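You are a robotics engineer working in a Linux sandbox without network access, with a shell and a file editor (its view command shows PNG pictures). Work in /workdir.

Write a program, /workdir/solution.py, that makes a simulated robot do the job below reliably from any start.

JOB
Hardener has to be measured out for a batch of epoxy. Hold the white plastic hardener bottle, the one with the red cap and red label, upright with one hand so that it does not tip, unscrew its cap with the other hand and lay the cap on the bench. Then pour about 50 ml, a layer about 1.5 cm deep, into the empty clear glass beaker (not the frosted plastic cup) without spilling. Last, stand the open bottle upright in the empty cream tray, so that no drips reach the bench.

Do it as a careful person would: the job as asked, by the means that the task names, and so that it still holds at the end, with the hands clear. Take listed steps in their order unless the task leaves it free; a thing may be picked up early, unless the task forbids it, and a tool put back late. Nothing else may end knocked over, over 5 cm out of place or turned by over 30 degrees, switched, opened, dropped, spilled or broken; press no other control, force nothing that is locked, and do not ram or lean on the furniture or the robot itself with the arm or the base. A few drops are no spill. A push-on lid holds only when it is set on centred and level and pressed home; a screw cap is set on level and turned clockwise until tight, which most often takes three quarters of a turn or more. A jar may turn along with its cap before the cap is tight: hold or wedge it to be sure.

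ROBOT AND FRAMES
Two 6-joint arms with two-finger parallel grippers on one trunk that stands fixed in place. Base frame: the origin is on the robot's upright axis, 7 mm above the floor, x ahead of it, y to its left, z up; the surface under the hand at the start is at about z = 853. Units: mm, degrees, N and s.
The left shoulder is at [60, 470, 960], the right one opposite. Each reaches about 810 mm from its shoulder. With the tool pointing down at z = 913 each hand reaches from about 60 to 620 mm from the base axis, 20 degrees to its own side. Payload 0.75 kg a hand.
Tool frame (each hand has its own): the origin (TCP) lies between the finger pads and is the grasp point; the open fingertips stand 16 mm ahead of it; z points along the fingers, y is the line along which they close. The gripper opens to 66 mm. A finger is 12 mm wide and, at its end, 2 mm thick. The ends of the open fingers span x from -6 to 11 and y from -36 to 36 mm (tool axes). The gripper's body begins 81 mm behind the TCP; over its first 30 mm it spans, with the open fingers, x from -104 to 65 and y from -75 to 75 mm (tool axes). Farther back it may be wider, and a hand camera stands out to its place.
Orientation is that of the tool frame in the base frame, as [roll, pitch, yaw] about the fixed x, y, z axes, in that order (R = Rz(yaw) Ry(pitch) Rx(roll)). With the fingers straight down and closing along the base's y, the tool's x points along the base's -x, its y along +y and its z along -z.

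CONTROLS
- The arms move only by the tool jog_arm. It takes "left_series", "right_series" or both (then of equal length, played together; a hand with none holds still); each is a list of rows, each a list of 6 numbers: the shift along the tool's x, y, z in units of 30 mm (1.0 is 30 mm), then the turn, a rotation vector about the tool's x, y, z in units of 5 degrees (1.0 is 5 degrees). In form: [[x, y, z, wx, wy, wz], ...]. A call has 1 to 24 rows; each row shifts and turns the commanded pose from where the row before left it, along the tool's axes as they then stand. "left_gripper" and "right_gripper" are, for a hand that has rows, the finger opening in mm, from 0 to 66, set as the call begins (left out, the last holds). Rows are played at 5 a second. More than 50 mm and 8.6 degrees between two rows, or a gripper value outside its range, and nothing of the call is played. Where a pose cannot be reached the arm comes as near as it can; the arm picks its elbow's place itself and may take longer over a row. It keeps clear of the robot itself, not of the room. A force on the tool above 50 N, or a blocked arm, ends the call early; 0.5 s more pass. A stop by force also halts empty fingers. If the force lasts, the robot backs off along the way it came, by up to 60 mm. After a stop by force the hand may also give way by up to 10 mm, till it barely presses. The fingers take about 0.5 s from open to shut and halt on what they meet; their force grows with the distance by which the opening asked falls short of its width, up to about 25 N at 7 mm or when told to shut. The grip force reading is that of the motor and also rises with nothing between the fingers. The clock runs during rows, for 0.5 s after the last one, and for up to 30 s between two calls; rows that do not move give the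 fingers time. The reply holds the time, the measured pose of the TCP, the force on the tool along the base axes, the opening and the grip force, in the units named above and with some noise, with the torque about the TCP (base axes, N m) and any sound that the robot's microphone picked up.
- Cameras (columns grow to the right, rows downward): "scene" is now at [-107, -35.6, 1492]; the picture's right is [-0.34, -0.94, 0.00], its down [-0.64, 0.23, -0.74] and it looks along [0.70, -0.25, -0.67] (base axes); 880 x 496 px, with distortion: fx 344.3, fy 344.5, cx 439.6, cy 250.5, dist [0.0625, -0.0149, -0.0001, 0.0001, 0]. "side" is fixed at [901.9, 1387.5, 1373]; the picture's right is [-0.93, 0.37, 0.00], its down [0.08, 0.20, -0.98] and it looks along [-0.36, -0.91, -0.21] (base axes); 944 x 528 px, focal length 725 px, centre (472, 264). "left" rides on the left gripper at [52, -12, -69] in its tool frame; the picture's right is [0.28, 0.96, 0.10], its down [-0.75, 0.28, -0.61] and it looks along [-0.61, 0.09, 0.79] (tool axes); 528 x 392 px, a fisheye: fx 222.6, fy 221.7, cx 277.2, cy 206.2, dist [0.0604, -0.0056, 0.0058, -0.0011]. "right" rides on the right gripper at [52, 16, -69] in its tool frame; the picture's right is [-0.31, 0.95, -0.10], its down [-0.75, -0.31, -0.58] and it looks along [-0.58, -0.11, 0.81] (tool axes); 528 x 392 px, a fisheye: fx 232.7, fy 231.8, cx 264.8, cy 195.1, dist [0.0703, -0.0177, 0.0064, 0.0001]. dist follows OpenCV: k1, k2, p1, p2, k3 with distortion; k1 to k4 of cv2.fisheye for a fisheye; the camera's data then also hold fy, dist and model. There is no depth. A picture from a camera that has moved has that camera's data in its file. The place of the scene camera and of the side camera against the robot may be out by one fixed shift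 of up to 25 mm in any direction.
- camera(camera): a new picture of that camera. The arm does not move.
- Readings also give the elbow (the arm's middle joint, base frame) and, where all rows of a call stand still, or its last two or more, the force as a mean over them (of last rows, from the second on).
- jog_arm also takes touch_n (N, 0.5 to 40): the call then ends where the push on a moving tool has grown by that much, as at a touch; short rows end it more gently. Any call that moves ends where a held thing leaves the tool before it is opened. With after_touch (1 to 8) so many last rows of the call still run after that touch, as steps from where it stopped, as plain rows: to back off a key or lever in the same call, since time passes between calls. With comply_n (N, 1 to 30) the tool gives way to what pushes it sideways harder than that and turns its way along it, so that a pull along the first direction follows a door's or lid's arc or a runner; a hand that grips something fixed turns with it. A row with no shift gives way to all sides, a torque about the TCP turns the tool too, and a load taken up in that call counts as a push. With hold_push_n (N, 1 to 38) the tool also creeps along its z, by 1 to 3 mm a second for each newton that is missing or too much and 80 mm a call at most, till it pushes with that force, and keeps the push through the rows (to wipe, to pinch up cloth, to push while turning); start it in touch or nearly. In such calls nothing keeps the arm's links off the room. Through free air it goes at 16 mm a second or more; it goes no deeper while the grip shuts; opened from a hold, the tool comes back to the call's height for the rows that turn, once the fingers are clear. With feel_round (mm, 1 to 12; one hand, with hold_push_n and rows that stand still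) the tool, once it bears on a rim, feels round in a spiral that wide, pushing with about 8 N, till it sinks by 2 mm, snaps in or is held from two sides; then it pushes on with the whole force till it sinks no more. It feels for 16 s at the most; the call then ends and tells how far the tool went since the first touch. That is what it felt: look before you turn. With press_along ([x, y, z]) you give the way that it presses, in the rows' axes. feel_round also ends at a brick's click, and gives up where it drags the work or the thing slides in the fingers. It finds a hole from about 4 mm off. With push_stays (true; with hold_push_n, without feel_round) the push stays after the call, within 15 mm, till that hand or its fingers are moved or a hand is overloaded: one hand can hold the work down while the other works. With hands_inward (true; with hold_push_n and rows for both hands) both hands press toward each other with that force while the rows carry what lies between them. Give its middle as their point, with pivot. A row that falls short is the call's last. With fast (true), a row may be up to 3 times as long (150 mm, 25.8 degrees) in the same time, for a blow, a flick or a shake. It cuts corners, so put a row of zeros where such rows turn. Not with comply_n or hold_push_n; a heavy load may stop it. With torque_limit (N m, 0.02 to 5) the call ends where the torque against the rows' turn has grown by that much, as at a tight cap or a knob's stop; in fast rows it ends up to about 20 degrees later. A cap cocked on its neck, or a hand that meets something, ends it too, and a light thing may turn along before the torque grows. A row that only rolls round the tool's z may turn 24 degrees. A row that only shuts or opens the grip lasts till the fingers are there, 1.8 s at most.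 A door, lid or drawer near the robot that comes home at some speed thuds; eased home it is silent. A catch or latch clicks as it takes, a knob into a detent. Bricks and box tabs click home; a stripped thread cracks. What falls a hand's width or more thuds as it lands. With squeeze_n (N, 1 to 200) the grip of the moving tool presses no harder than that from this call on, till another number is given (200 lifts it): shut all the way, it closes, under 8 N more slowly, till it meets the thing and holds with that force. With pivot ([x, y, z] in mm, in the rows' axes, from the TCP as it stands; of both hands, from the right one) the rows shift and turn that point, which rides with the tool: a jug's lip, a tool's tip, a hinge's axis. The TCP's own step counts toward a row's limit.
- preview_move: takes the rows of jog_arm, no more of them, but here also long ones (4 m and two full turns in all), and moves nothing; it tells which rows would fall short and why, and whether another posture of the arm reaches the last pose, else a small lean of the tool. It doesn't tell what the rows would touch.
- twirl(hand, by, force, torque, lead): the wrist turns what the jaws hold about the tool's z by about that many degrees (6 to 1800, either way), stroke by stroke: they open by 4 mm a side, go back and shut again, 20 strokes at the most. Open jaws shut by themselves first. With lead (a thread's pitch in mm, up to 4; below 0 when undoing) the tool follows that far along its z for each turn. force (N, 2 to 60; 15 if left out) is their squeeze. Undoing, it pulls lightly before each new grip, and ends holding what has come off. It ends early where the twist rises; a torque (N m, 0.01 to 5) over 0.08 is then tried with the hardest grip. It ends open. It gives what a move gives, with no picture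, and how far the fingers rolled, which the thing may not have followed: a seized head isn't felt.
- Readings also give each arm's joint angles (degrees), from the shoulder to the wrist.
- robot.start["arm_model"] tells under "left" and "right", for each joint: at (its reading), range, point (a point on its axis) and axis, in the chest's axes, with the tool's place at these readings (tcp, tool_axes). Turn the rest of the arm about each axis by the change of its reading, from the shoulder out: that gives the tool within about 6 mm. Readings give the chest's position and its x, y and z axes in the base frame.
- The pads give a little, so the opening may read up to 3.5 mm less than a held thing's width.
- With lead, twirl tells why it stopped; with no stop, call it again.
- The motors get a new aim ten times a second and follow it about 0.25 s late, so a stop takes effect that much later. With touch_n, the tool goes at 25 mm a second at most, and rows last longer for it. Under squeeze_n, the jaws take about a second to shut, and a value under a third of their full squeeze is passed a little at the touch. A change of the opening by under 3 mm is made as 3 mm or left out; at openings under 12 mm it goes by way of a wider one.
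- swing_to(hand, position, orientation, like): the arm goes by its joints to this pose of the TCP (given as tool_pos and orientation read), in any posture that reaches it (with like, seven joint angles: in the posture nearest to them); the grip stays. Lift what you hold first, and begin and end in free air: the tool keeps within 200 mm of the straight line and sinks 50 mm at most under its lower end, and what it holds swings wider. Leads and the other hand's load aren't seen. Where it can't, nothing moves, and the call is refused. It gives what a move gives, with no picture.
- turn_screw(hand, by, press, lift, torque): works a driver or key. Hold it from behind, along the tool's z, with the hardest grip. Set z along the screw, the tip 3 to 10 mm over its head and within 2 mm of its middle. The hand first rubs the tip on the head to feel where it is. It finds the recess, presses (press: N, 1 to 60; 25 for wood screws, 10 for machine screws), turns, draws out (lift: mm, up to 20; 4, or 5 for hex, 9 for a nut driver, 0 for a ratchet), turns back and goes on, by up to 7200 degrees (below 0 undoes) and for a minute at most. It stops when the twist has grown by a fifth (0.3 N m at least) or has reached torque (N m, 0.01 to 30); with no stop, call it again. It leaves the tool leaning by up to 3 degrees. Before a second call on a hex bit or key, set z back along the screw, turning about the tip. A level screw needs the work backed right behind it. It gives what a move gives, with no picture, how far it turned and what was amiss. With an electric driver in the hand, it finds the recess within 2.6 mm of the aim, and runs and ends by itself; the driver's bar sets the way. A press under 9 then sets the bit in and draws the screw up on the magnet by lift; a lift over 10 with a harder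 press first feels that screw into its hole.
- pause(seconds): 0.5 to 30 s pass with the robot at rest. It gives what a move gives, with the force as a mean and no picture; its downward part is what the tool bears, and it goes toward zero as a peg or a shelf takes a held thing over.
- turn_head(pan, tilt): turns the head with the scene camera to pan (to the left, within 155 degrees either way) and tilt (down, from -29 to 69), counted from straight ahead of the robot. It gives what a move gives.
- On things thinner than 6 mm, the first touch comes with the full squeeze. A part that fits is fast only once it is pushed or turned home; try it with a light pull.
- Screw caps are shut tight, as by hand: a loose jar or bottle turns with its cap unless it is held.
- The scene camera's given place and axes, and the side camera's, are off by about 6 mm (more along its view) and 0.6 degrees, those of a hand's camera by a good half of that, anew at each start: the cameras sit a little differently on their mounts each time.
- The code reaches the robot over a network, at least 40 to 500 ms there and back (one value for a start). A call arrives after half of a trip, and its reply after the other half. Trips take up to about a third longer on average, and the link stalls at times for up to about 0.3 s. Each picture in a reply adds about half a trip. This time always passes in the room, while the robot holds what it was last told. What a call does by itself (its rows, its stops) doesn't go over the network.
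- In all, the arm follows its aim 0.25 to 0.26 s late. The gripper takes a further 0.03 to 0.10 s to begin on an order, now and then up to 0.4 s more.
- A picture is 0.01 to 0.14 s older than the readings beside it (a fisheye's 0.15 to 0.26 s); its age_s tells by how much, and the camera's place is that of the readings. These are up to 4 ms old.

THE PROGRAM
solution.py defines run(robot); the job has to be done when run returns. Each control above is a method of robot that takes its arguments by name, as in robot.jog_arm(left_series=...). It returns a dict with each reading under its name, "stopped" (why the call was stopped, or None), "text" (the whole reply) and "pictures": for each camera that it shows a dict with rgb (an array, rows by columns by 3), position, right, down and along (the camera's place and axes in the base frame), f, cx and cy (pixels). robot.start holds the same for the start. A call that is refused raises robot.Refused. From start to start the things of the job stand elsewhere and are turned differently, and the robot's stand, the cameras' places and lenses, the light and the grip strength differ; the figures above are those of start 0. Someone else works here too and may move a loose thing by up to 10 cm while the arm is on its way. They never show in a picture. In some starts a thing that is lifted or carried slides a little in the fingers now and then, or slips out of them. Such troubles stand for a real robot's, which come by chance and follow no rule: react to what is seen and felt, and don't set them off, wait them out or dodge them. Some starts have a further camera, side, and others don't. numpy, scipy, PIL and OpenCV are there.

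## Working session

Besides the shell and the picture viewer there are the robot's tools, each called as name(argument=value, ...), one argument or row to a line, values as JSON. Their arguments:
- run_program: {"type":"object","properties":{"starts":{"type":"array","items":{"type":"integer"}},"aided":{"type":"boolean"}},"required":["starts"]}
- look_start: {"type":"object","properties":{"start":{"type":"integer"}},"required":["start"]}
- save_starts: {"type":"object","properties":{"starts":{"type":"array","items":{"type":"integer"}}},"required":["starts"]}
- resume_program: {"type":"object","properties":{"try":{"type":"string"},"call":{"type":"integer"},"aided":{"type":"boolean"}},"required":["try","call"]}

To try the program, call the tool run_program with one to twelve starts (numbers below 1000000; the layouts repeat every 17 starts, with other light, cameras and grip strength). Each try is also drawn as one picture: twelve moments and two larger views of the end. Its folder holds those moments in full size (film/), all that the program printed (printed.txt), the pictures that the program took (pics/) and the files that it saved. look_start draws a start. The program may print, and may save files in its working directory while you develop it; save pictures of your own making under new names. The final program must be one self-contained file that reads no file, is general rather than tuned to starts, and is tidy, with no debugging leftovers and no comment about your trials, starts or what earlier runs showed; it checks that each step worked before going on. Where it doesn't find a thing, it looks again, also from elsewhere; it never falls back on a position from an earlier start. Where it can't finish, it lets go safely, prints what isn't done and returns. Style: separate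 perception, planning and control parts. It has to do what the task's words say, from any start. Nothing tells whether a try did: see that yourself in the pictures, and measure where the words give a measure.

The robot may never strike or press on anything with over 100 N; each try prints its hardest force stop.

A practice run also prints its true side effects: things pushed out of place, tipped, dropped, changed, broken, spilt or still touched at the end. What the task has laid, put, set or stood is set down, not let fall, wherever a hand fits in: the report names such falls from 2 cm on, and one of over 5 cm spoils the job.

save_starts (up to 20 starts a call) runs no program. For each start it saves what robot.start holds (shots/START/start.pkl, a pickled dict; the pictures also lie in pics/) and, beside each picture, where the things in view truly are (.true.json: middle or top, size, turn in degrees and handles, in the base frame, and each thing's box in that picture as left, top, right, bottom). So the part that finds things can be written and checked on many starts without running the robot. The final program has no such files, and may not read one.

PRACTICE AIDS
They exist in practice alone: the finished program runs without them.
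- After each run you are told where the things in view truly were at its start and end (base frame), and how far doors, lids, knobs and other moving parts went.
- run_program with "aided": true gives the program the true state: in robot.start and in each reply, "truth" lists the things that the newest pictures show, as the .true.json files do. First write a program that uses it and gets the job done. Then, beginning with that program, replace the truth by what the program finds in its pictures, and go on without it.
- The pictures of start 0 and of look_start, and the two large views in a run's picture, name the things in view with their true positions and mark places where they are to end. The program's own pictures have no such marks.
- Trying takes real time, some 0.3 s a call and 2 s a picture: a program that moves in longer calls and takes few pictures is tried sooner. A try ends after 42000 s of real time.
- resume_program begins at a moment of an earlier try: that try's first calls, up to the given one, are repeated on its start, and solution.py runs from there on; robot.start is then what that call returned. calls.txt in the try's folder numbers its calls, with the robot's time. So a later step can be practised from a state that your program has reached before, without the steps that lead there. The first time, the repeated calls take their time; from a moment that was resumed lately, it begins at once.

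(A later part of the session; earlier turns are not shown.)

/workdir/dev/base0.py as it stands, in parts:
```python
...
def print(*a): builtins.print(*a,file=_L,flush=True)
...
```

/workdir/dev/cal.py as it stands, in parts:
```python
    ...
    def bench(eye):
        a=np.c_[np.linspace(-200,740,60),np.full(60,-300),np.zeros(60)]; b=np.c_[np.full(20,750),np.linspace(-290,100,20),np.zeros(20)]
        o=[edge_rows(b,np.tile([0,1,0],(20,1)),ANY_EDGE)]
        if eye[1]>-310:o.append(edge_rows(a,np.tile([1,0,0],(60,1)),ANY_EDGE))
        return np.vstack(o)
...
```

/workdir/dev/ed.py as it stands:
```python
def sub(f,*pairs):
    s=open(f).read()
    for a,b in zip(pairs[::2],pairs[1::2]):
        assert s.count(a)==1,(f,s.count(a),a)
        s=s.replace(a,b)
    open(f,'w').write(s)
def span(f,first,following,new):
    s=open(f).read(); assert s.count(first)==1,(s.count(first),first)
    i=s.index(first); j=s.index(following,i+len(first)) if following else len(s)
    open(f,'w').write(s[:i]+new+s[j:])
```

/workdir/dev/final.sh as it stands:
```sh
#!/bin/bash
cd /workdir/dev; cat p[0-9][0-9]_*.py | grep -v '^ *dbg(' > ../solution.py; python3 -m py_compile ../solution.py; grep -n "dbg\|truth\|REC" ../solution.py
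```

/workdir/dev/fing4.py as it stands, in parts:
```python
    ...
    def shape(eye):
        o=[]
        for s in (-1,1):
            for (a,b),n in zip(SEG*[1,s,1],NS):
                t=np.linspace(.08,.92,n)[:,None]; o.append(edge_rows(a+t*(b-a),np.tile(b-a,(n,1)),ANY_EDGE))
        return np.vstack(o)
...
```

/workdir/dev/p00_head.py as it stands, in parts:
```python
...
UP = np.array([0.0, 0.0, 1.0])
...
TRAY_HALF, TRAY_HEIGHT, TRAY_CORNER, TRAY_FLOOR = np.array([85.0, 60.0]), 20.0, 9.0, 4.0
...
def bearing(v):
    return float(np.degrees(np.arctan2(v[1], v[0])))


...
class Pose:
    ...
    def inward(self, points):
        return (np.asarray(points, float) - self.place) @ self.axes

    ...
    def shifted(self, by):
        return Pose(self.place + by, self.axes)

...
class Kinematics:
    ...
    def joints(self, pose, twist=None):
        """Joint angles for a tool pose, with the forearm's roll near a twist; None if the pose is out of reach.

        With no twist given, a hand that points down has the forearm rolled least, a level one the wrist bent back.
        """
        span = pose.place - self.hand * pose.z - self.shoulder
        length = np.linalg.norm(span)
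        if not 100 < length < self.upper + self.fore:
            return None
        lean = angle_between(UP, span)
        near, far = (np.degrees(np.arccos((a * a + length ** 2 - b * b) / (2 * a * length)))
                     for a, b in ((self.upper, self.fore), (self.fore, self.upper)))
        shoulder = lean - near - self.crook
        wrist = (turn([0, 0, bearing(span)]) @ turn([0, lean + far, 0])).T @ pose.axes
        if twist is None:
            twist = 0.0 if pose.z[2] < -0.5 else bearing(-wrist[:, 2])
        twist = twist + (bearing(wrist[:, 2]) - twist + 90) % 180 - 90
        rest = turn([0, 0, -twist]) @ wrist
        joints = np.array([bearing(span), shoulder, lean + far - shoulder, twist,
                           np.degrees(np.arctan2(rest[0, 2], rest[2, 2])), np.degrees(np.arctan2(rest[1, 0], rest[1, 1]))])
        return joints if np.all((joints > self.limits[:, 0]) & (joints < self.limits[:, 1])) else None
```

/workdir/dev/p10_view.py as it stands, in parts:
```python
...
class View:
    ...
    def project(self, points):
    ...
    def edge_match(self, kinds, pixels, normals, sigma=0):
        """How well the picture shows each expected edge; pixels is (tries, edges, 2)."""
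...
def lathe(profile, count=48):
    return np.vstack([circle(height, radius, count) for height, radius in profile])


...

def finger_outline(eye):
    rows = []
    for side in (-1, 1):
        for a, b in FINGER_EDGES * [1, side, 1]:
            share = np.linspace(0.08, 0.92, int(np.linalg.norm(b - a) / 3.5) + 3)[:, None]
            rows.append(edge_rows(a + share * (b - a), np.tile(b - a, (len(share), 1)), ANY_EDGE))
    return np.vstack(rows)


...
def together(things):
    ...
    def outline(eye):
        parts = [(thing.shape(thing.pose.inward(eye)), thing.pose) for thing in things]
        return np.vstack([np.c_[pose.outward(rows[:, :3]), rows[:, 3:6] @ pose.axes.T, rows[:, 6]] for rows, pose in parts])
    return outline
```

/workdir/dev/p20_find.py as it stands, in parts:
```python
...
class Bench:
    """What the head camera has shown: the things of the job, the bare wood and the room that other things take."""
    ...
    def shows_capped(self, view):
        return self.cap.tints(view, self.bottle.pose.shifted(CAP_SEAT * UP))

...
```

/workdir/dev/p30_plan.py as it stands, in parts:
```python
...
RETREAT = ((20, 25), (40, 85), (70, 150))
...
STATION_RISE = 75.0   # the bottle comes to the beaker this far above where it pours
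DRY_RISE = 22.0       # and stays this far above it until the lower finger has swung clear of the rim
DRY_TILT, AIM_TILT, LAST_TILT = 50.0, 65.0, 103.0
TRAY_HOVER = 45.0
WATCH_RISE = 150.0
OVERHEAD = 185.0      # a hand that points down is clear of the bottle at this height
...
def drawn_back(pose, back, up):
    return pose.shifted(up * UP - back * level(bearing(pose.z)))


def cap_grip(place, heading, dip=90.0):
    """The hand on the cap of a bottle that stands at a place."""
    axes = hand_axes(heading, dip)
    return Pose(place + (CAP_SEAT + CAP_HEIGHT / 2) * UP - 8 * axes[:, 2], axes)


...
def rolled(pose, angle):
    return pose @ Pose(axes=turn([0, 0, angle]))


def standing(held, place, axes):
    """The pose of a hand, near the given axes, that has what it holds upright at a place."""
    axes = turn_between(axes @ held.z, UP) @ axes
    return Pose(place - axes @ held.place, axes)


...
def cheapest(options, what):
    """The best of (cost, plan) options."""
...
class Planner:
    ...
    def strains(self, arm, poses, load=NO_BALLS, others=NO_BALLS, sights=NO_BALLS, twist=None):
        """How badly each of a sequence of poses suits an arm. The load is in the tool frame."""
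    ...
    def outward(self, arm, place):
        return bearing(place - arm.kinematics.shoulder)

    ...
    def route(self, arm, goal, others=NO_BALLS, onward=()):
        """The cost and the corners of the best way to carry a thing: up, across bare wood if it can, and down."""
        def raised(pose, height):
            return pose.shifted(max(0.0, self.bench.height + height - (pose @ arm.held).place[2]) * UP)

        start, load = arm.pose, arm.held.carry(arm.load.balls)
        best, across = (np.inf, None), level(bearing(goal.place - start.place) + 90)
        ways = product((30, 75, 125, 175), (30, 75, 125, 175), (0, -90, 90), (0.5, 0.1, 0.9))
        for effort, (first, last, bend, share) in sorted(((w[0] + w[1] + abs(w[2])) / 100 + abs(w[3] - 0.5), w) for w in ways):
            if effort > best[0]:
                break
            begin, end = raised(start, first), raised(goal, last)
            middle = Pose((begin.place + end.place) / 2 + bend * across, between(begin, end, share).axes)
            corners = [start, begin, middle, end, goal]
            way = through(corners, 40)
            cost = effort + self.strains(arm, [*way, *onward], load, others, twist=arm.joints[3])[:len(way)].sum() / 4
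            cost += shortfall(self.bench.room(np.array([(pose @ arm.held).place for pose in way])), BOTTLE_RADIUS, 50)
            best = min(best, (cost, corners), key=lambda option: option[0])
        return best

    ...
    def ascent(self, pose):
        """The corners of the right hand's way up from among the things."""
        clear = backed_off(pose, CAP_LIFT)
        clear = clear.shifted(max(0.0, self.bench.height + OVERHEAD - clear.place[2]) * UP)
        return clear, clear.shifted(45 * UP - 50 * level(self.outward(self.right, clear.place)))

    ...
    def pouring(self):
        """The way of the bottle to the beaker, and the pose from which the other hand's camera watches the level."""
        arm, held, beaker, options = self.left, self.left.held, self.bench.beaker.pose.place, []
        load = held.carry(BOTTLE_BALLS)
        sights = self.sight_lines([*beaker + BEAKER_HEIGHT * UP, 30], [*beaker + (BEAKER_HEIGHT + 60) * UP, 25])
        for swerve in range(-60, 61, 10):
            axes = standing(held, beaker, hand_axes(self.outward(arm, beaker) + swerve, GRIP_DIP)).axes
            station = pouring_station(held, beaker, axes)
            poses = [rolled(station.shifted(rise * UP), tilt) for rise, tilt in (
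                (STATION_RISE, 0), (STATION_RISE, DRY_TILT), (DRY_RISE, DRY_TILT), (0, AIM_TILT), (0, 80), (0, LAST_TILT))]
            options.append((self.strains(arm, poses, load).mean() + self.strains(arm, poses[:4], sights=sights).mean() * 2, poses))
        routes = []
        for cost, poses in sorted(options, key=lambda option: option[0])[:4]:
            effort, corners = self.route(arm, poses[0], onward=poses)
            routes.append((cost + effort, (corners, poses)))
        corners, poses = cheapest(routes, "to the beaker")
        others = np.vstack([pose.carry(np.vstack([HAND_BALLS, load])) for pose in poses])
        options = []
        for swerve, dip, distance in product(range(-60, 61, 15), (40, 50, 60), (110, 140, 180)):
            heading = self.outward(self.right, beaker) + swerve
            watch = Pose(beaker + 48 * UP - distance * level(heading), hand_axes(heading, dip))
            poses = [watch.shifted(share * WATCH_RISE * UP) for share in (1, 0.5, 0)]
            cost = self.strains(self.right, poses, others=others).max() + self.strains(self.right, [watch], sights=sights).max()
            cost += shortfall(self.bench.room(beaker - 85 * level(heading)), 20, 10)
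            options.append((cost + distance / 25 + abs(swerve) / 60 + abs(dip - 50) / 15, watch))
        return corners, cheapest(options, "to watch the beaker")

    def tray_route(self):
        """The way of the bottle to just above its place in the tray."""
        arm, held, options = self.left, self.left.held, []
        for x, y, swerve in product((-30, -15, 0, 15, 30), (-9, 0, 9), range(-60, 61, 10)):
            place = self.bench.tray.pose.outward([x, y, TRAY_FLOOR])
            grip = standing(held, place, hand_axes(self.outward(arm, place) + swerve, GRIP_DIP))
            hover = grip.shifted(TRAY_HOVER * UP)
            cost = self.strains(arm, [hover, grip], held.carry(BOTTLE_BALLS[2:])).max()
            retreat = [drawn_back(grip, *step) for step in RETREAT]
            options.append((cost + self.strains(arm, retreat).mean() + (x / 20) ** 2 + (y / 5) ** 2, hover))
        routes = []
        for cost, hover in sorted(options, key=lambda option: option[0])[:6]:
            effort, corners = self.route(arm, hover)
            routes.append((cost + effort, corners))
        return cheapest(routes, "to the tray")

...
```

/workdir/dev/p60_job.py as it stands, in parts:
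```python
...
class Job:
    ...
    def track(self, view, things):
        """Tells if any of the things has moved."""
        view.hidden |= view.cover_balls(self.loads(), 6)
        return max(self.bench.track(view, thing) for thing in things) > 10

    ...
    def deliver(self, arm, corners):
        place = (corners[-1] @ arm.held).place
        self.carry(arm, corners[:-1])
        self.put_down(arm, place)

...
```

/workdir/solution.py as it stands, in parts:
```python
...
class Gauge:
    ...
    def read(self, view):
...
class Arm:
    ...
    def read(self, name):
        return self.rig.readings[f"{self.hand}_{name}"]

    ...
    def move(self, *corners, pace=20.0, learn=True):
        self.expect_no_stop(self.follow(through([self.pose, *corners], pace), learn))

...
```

View /tmp/a.png

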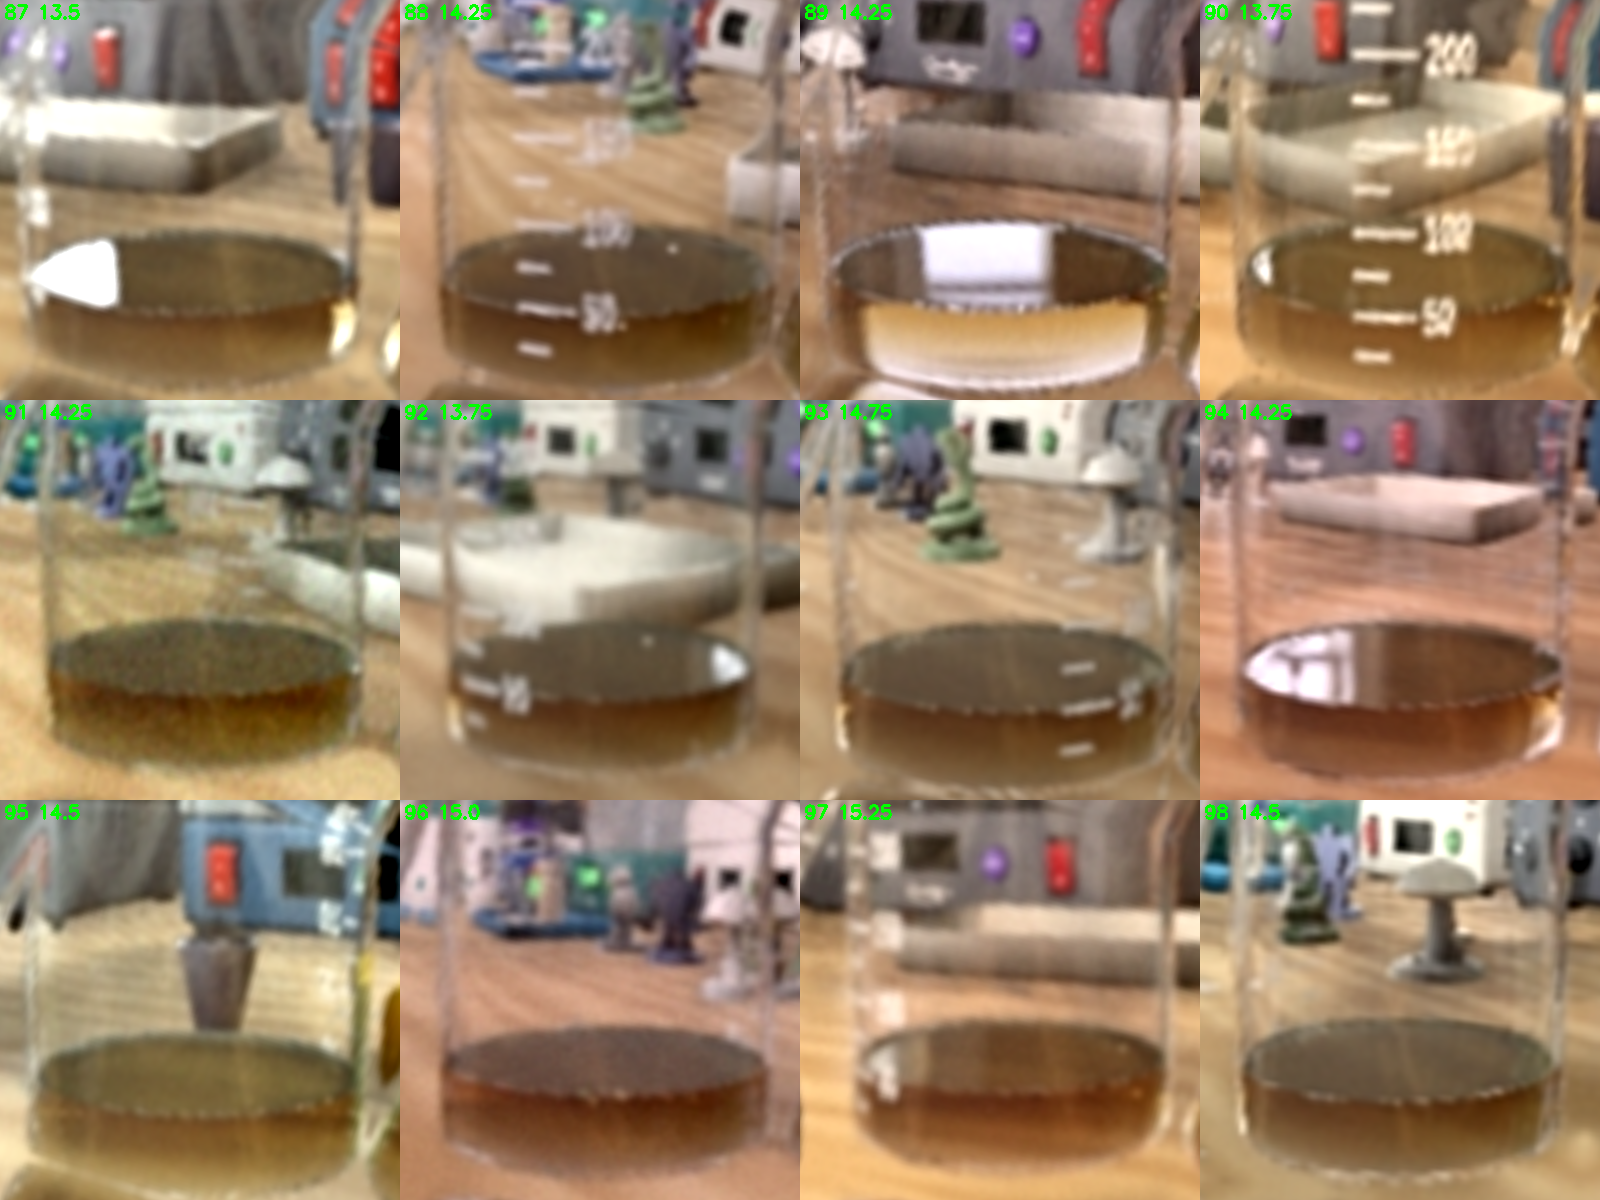

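```bash
cd /workdir/dev; cat > /tmp/e.py <<'E'
from ed import sub
sub('p60_job.py','return max(self.bench.track(view, thing) for thing in things) > 10','return max((self.bench.track(view, thing) for thing in things), default=0) > 10')
E
./py /tmp/e.py; ./final.sh; cd ..; wc solution.py; python3 -m pyflakes solution.py 2>&1 | head; python3 - <<'E'
import ast,re,collections
s=open('/workdir/solution.py').read(); t=ast.parse(s)
words=collections.Counter(re.findall(r'[A-Za-z_]\w*',s))
names=set()
for n in ast.walk(t):
    if isinstance(n,(ast.FunctionDef,ast.ClassDef)): names.add(n.name)
    if isinstance(n,ast.Name) and isinstance(n.ctx,ast.Store): names.add(n.id)
    if isinstance(n,ast.Attribute) and isinstance(n.ctx,ast.Store): names.add(n.attr)
    if isinstance(n,ast.arg): names.add(n.arg)
loads={n.id for n in ast.walk(t) if isinstance(n,ast.Name) and isinstance(n.ctx,ast.Load)}|{n.attr for n in ast.walk(t) if isinstance(n,ast.Attribute) and isinstance(n.ctx,ast.Load)}
print('never loaded',sorted(names-loads))
for f in ast.walk(t):
    if isinstance(f,ast.FunctionDef):
        st={n.id for n in ast.walk(f) if isinstance(n,ast.Name) and isinstance(n.ctx,ast.Store)}|{a.arg for a in f.args.args}
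        ld={n.id for n in ast.walk(f) if isinstance(n,ast.Name) and isinstance(n.ctx,ast.Load)}
        u=st-ld-{'_','self'}
        if u: print(f.name,u)
L=s.splitlines(); print('long',[(i+1,len(l)) for i,l in enumerate(L) if len(l)>125])
print([ (i+1,l.strip()) for i,l in enumerate(L) if '#' in l and '====' not in l])
E
```

```text
 1717  9189 81418 solution.py
python3.13: No module named pyflakes
never loaded ['_', '__init__', '__matmul__']
finger_outline {'eye'}
long [(580, 133), (621, 132), (681, 127), (901, 127), (960, 129), (992, 127), (1004, 131), (1016, 128), (1461, 126), (1489, 127), (1695, 132), (1698, 126)]
[(20, '# Geometry'), (26, 'BOTTLE_PROFILE = ((0, 27.5), (3.5, 30), (100, 30), (107, 27), (128, 15))  # (height, radius)'), (33, '# The straight edges of an open finger, in the tool frame.'), (40, '# Balls (x, y, z, radius) that enclose a hand, in the tool frame, the bottle and the cap.'), (201, '# Perception'), (205, 'WEAK_SUPPORT = 0.3  # a thing counts as seen where it is expected if this share of its outline shows'), (246, 'self.hidden = np.zeros(self.rgb.shape[:2], bool)  # pixels that the robot covers'), (247, 'self.tones = None                                 # see Bench.relate'), (325, '# An outline is an array with one row for each piece of edge: point (3), tangent (3), kind.'), (326, '# Seen from the eye, the thing lies to the right of the tangent.'), (479, 'support: float          # the share of the outline that the pictures confirm'), (480, 'steps: np.ndarray       # how much of each freedom was used'), (481, 'covariance: np.ndarray  # of the steps'), (518, "# Tests on a pixel's warmth, tint and brightness, each as a log ratio to that of the bench."), (541, 'colour: callable   # a test that the pixels of its core pass'), (545, 'roaming: float =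 150.0  # how far from its last place it may turn up'), (546, 'support: float = 0.55   # the share of its outline that has to show when it is searched for'), (547, "heft: float = 0.0       # what it adds to the load of a shoulder, as a share of the arm's own"), (549, 'pose: Pose = None       # of the middle of its foot; None while it does not stand on the bench'), (550, 'seen: bool = True       # at the last look'), (713, 'SHIFTS = np.arange(-9, 9.1, 1.5)  # of the beaker, across the view'), (714, 'PUDDLE = 3.5                      # the depth at which the hardener covers the floor'), (769, '# Planning'), (774, 'APPROACH = ((85, 140), (85, 5), (55, 0), (25, 0), (0, 0))  # (back, up) on the way to the grip on the bottle'), (776, 'STROKE = 90.0         # of the hand that unscrews'), (777, 'CAP_LIFT = 36.0       # takes the cap clear of the neck'), (778, 'STATION_RISE = 75.0   # the bottle comes to the beaker this far above where it pours'), (779, 'DRY_RISE = 22.0       # and stays this far above it until the lower finger has swung clear of the rim'), (783, 'OVERHEAD = 185.0      # a hand that points down is clear of the bottle at this height'), (1052, '# Control'), (1088, 'self.widths = widths  # the least and the most that the opening reads with a proper grip'), (1091, 'self.doubt = np.diag([0.8, 1.0, 1.5, 3.0, 3.0, 3.0, 12.0, 12.0, 12.0])  # rows of likely errors'), (1093, "self.mount = Pose()  # from the camera's stated seat on the hand to its true one"), (1095, 'self.sag = np.zeros(6)    # the lag of each joint beyond the expected one'), (1096, 'self.sense = np.zeros(6)  # the way in which each joint turned last'), (1097, 'self.load = self.held = None  # the thing in the hand, and its pose in the tool frame'), (1142, '# ---- Seeing'), (1195, '# ---- Moving'), (1315, '#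 The job'), (1318, 'HEAD_VIEWS = ((0, 48), (22, 52), (-22, 52), (0, 62))  # (pan, tilt)'), (1319, "BODY_WIDTHS, TOP_WIDTHS = (50.0, 62.0), (22.0, 38.0)  # of a grip on the bottle's body, and on its cap or neck"), (1321, 'TILT_BACK = 6.0  # ends the flow'), (1333, 'self.depth = 0.0  # of the hardener in the beaker'), (1347, '# ---- Looking'), (1420, '# ---- Handling'), (1446, 'arm.move(arm.pose.shifted(1.5 * UP), learn=False)  # the fingertips must not scrape the bench as they open'), (1465, '# ---- Opening'), (1543, 'self.cap_lost = True  # a cap that has slipped out stays where it lies if it cannot be picked up'), (1551, '# ---- Pouring'), (1631, '# ---- Putting away'), (1648, '# ---- The whole')]
```

```bash
cd /workdir; awk 'length>122 {print FILENAME": "$0}' solution.py | cut -c13-
```

```text
                            np.degrees(np.arctan2(rest[0, 2], rest[2, 2])), np.degrees(np.arctan2(rest[1, 0], rest[1, 1]))])
 TRAY_SOLID = np.vstack([lathe(((1, TRAY_CORNER), (TRAY_HEIGHT, TRAY_CORNER)), 16) + [*(TRAY_HALF - TRAY_CORNER) * (x, y), 0]
         return np.vstack([np.c_[pose.outward(rows[:, :3]), rows[:, 3:6] @ pose.axes.T, rows[:, 6]] for rows, pose in parts])
         self.cells = np.stack(np.meshgrid(*map(np.arange, self.SIZE[:2]), [0], indexing="ij"), -1)[:, :, 0] * self.CELL + self.CORNER
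         """Give a view the warmth, tint and brightness of its pixels against the wood, and hide the robot's balls in it."""
                 score = view.edge_match(kinds, view.project(points + offsets[:, None]), normals, 1.5 if thing.oblong else 1).mean(1)
         return cv2.fillConvexPoly(np.zeros(self.SIZE[:2], np.uint8), cv2.convexHull(np.round(corners).astype(np.int32)), 1) > 0
     """The pose from which a mere roll of the hand brings the bottle's lip over the beaker, the fingers clear of its rim."""
         for effort, (first, last, bend, share) in sorted(((w[0] + w[1] + abs(w[2])) / 100 + abs(w[3] - 0.5), w) for w in ways):
             options.append((self.strains(self.right, [*self.ascent(grip), grip], others=others).max() + abs(swerve) / 150, grip))
         return np.vstack([np.linspace(target, [*(self.bench.eye if eye is None else eye), 0], 30)[1:18] for target in targets])
                 (STATION_RISE, 0), (STATION_RISE, DRY_TILT), (DRY_RISE, DRY_TILT), (0, AIM_TILT), (0, 80), (0, LAST_TILT))]
             options.append((self.strains(arm, poses, load).mean() + self.strains(arm, poses[:4], sights=sights).mean() * 2, poses))
             cost = self.strains(self.right, poses, others=others).max() + self.strains(self.right, [watch], sights=sights).max()
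                 way = [drawn_back(arm.pose, *step) for step in RETREAT] if arm is self.left else self.planner.ascent(arm.pose)
             self.deliver(arm, cheapest([self.planner.route(arm, standing(arm.held, place, goal.axes))], "to carry the bottle"))
         """Free the hands and see how things stand. The open bottle stays in a sound grip unless the work begins afresh."""
         if bench.bottle.pose and bench.bottle.seen and not self.cap_laid and not right.carries and bench.shows_capped(view):
         steps = {"the cap is not unscrewed": self.opened, "the cap is not seen on the bench": self.cap_laid and self.bench.cap.seen,
         print("Not done: " + "; ".join(undone) + "." if undone else "Done.", f"The hardener stands {self.depth:.1f} mm deep.")
```

```bash
cd /workdir/dev; mkdir -p old/f; cp p[0-9]*.py old/f/; cat > /tmp/e.py <<'E'
from ed import sub
sub('p00_head.py','''        joints = np.array([bearing(span), shoulder, lean + far - shoulder, twist,
                           np.degrees(np.arctan2(rest[0, 2], rest[2, 2])), np.degrees(np.arctan2(rest[1, 0], rest[1, 1]))])
''','''        bend, roll = np.degrees([np.arctan2(rest[0, 2], rest[2, 2]), np.arctan2(rest[1, 0], rest[1, 1])])
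        joints = np.array([bearing(span), shoulder, lean + far - shoulder, twist, bend, roll])
''')
sub('p10_view.py','''TRAY_SOLID = np.vstack([lathe(((1, TRAY_CORNER), (TRAY_HEIGHT, TRAY_CORNER)), 16) + [*(TRAY_HALF - TRAY_CORNER) * (x, y), 0]
                        for x in (-1, 1) for y in (-1, 1)])
''','''TRAY_POST = lathe(((1, TRAY_CORNER), (TRAY_HEIGHT, TRAY_CORNER)), 16)
TRAY_SOLID = np.vstack([TRAY_POST + [*(TRAY_HALF - TRAY_CORNER) * (x, y), 0] for x in (-1, 1) for y in (-1, 1)])
''','''        parts = [(thing.shape(thing.pose.inward(eye)), thing.pose) for thing in things]
        return np.vstack([np.c_[pose.outward(rows[:, :3]), rows[:, 3:6] @ pose.axes.T, rows[:, 6]] for rows, pose in parts])
''','''        parts = [(thing.shape(thing.pose.inward(eye)), thing.pose) for thing in things]
        return np.vstack([np.c_[pose.outward(rows[:, :3]), rows[:, 3:6] @ pose.axes.T, rows[:, 6]]
                          for rows, pose in parts])
''','def finger_outline(eye):','def finger_outline(_eye):')
sub('p20_find.py','''        self.cells = np.stack(np.meshgrid(*map(np.arange, self.SIZE[:2]), [0], indexing="ij"), -1)[:, :, 0] * self.CELL + self.CORNER
''','''        self.cells = np.dstack([*np.indices(self.SIZE[:2]), np.zeros(self.SIZE[:2])]) * self.CELL + self.CORNER
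''','''"""Give a view the warmth, tint and brightness of its pixels against the wood, and hide the robot's balls in it."""''',
'''"""Give a view the warmth, tint and brightness of its pixels against the wood, and hide the robot in it."""''',
'''                score = view.edge_match(kinds, view.project(points + offsets[:, None]), normals, 1.5 if thing.oblong else 1).mean(1)
''','''                pixels = view.project(points + offsets[:, None])
                score = view.edge_match(kinds, pixels, normals, 1.5 if thing.oblong else 1).mean(1)
''','''        return cv2.fillConvexPoly(np.zeros(self.SIZE[:2], np.uint8), cv2.convexHull(np.round(corners).astype(np.int32)), 1) > 0
''','''        hull = cv2.convexHull(np.round(corners).astype(np.int32))
        return cv2.fillConvexPoly(np.zeros(self.SIZE[:2], np.uint8), hull, 1) > 0
''')
sub('p30_plan.py','''"""The pose from which a mere roll of the hand brings the bottle's lip over the beaker, the fingers clear of its rim."""''',
'''"""The pose from which a roll of the hand brings the bottle's lip over the beaker, the fingers clear of its rim."""''',
'''        ways = product((30, 75, 125, 175), (30, 75, 125, 175), (0, -90, 90), (0.5, 0.1, 0.9))
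        for effort, (first, last, bend, share) in sorted(((w[0] + w[1] + abs(w[2])) / 100 + abs(w[3] - 0.5), w) for w in ways):
''','''        ways = [((first + last + abs(bend)) / 100 + abs(share - 0.5), first, last, bend, share)
                for first, last, bend, share in product(CARRY_HEIGHTS, CARRY_HEIGHTS, (0, -90, 90), (0.5, 0.1, 0.9))]
        for effort, first, last, bend, share in sorted(ways):
''','''STROKE = 90.0 ''','''CARRY_HEIGHTS = (30, 75, 125, 175)
STROKE = 90.0 ''',
'''            options.append((self.strains(self.right, [*self.ascent(grip), grip], others=others).max() + abs(swerve) / 150, grip))
''','''            strain = self.strains(self.right, [*self.ascent(grip), grip], others=others).max()
            options.append((strain + abs(swerve) / 150, grip))
''','''        return np.vstack([np.linspace(target, [*(self.bench.eye if eye is None else eye), 0], 30)[1:18] for target in targets])
''','''        eye = self.bench.eye if eye is None else eye
        return np.vstack([np.linspace(target, [*eye, 0], 30)[1:18] for target in targets])
''','''            poses = [rolled(station.shifted(rise * UP), tilt) for rise, tilt in (
                (STATION_RISE, 0), (STATION_RISE, DRY_TILT), (DRY_RISE, DRY_TILT), (0, AIM_TILT), (0, 80), (0, LAST_TILT))]
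            options.append((self.strains(arm, poses, load).mean() + self.strains(arm, poses[:4], sights=sights).mean() * 2, poses))
''','''            poses = [rolled(station.shifted(rise * UP), tilt) for rise, tilt in POUR]
            hiding = self.strains(arm, poses[:4], sights=sights).mean()
            options.append((self.strains(arm, poses, load).mean() + 2 * hiding, poses))
''','''TRAY_HOVER = 45.0
''','''POUR = ((STATION_RISE, 0), (STATION_RISE, DRY_TILT), (DRY_RISE, DRY_TILT), (0, AIM_TILT), (0, 80), (0, LAST_TILT))
TRAY_HOVER = 45.0
''','''            cost = self.strains(self.right, poses, others=others).max() + self.strains(self.right, [watch], sights=sights).max()
''','''            cost = self.strains(self.right, poses, others=others).max()
            cost += self.strains(self.right, [watch], sights=sights).max()
''')
sub('p60_job.py','''                way = [drawn_back(arm.pose, *step) for step in RETREAT] if arm is self.left else self.planner.ascent(arm.pose)
                arm.move(*way, pace=10)
''','''                way = retreat if arm is self.left else self.planner.ascent
                arm.move(*way(arm.pose), pace=10)
''','''            self.deliver(arm, cheapest([self.planner.route(arm, standing(arm.held, place, goal.axes))], "to carry the bottle"))
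''','''            route = self.planner.route(arm, standing(arm.held, place, goal.axes))
            self.deliver(arm, cheapest([route], "to carry the bottle"))
''','''"""Free the hands and see how things stand. The open bottle stays in a sound grip unless the work begins afresh."""''',
'''"""Free the hands and see how things stand. A sound grip on the open bottle is kept, unless afresh."""''',
'''        if bench.bottle.pose and bench.bottle.seen and not self.cap_laid and not right.carries and bench.shows_capped(view):
''','''        cap_is_off = self.cap_laid or right.carries
        if bench.bottle.pose and bench.bottle.seen and not cap_is_off and bench.shows_capped(view):
''','''        steps = {"the cap is not unscrewed": self.opened, "the cap is not seen on the bench": self.cap_laid and self.bench.cap.seen,
                 "the 50 ml are not poured": self.poured, "the bottle does not stand in the tray": self.in_tray}
        undone = [text for text, done in steps.items() if not done]
        print("Not done: " + "; ".join(undone) + "." if undone else "Done.", f"The hardener stands {self.depth:.1f} mm deep.")
''','''        steps = {"the cap is not unscrewed": self.opened,
                 "the cap is not seen on the bench": self.cap_laid and self.bench.cap.seen,
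                 "the 50 ml are not poured": self.poured,
                 "the bottle does not stand in the tray": self.in_tray}
        undone = "; ".join(text for text, done in steps.items() if not done)
        print(f"Not done: {undone}." if undone else "Done.", f"The hardener stands {self.depth:.1f} mm deep.")
''')
sub('p30_plan.py','''def cap_grip(place''','''def retreat(grip):
    """The corners of the left hand's way from the bottle."""
    return [drawn_back(grip, *step) for step in RETREAT]


def cap_grip(place''','''            retreat = [drawn_back(grip, *step) for step in RETREAT]
            options.append((cost + self.strains(arm, retreat).mean()''','''            options.append((cost + self.strains(arm, retreat(grip)).mean()''')
E
./py /tmp/e.py; ./final.sh; awk 'length>122 {print FILENAME": "$0}' ../solution.py; python3 - <<'E'
import numpy as np
S=(140,230,66)
a=np.stack(np.meshgrid(*map(np.arange,S[:2]),[0],indexing="ij"),-1)[:,:,0]; b=np.dstack([*np.indices(S[:2]),np.zeros(S[:2])]); print(a.shape,b.shape,(a==b).all())
E
sed -n 196,204p ../solution.py; grep -n -B3 -A1 "^def grid\|^# Planning\|^# Control\|^# The job" ../solution.py
```

```text
(140, 230, 3) (140, 230, 3) True
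        joints = np.array([bearing(span), shoulder, lean + far - shoulder, twist, bend, roll])
        return joints if np.all((joints > self.limits[:, 0]) & (joints < self.limits[:, 1])) else None


# ======================================================================================
# Perception
# ======================================================================================

RED_EDGE, PALE_EDGE, ANY_EDGE, DARK_LINE = range(4)
510-    return outline
511-
512-
513:def grid(reach, step):
514-    """Level offsets that cover a square."""
--
769-        return self.depth
770-
771-# ======================================================================================
772:# Planning
773-# ======================================================================================
--
1062-        return cheapest(options, "to watch the tray")
1063-
1064-# ======================================================================================
1065:# Control
1066-# ======================================================================================
--
1325-
1326-
1327-# ======================================================================================
1328:# The job
1329-# ======================================================================================
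```

```bash
cd /workdir/dev; echo >> p20_find.py; echo >> p30_plan.py; ./final.sh; grep -n -B4 "^# Planning\|^# Control" ../solution.py; cp ../solution.py old/final_020.py; python3 -c "
import importlib.util,sys
s=importlib.util.spec_from_file_location('s','/workdir/solution.py'); m=importlib.util.module_from_spec(s); sys.modules['s']=m; s.loader.exec_module(m); m.Bench(); print('ok')"
```

```text
769-        return self.depth
770-
771-
772-# ======================================================================================
773:# Planning
--
1063-        return cheapest(options, "to watch the tray")
1064-
1065-
1066-# ======================================================================================
1067:# Control
ok
```

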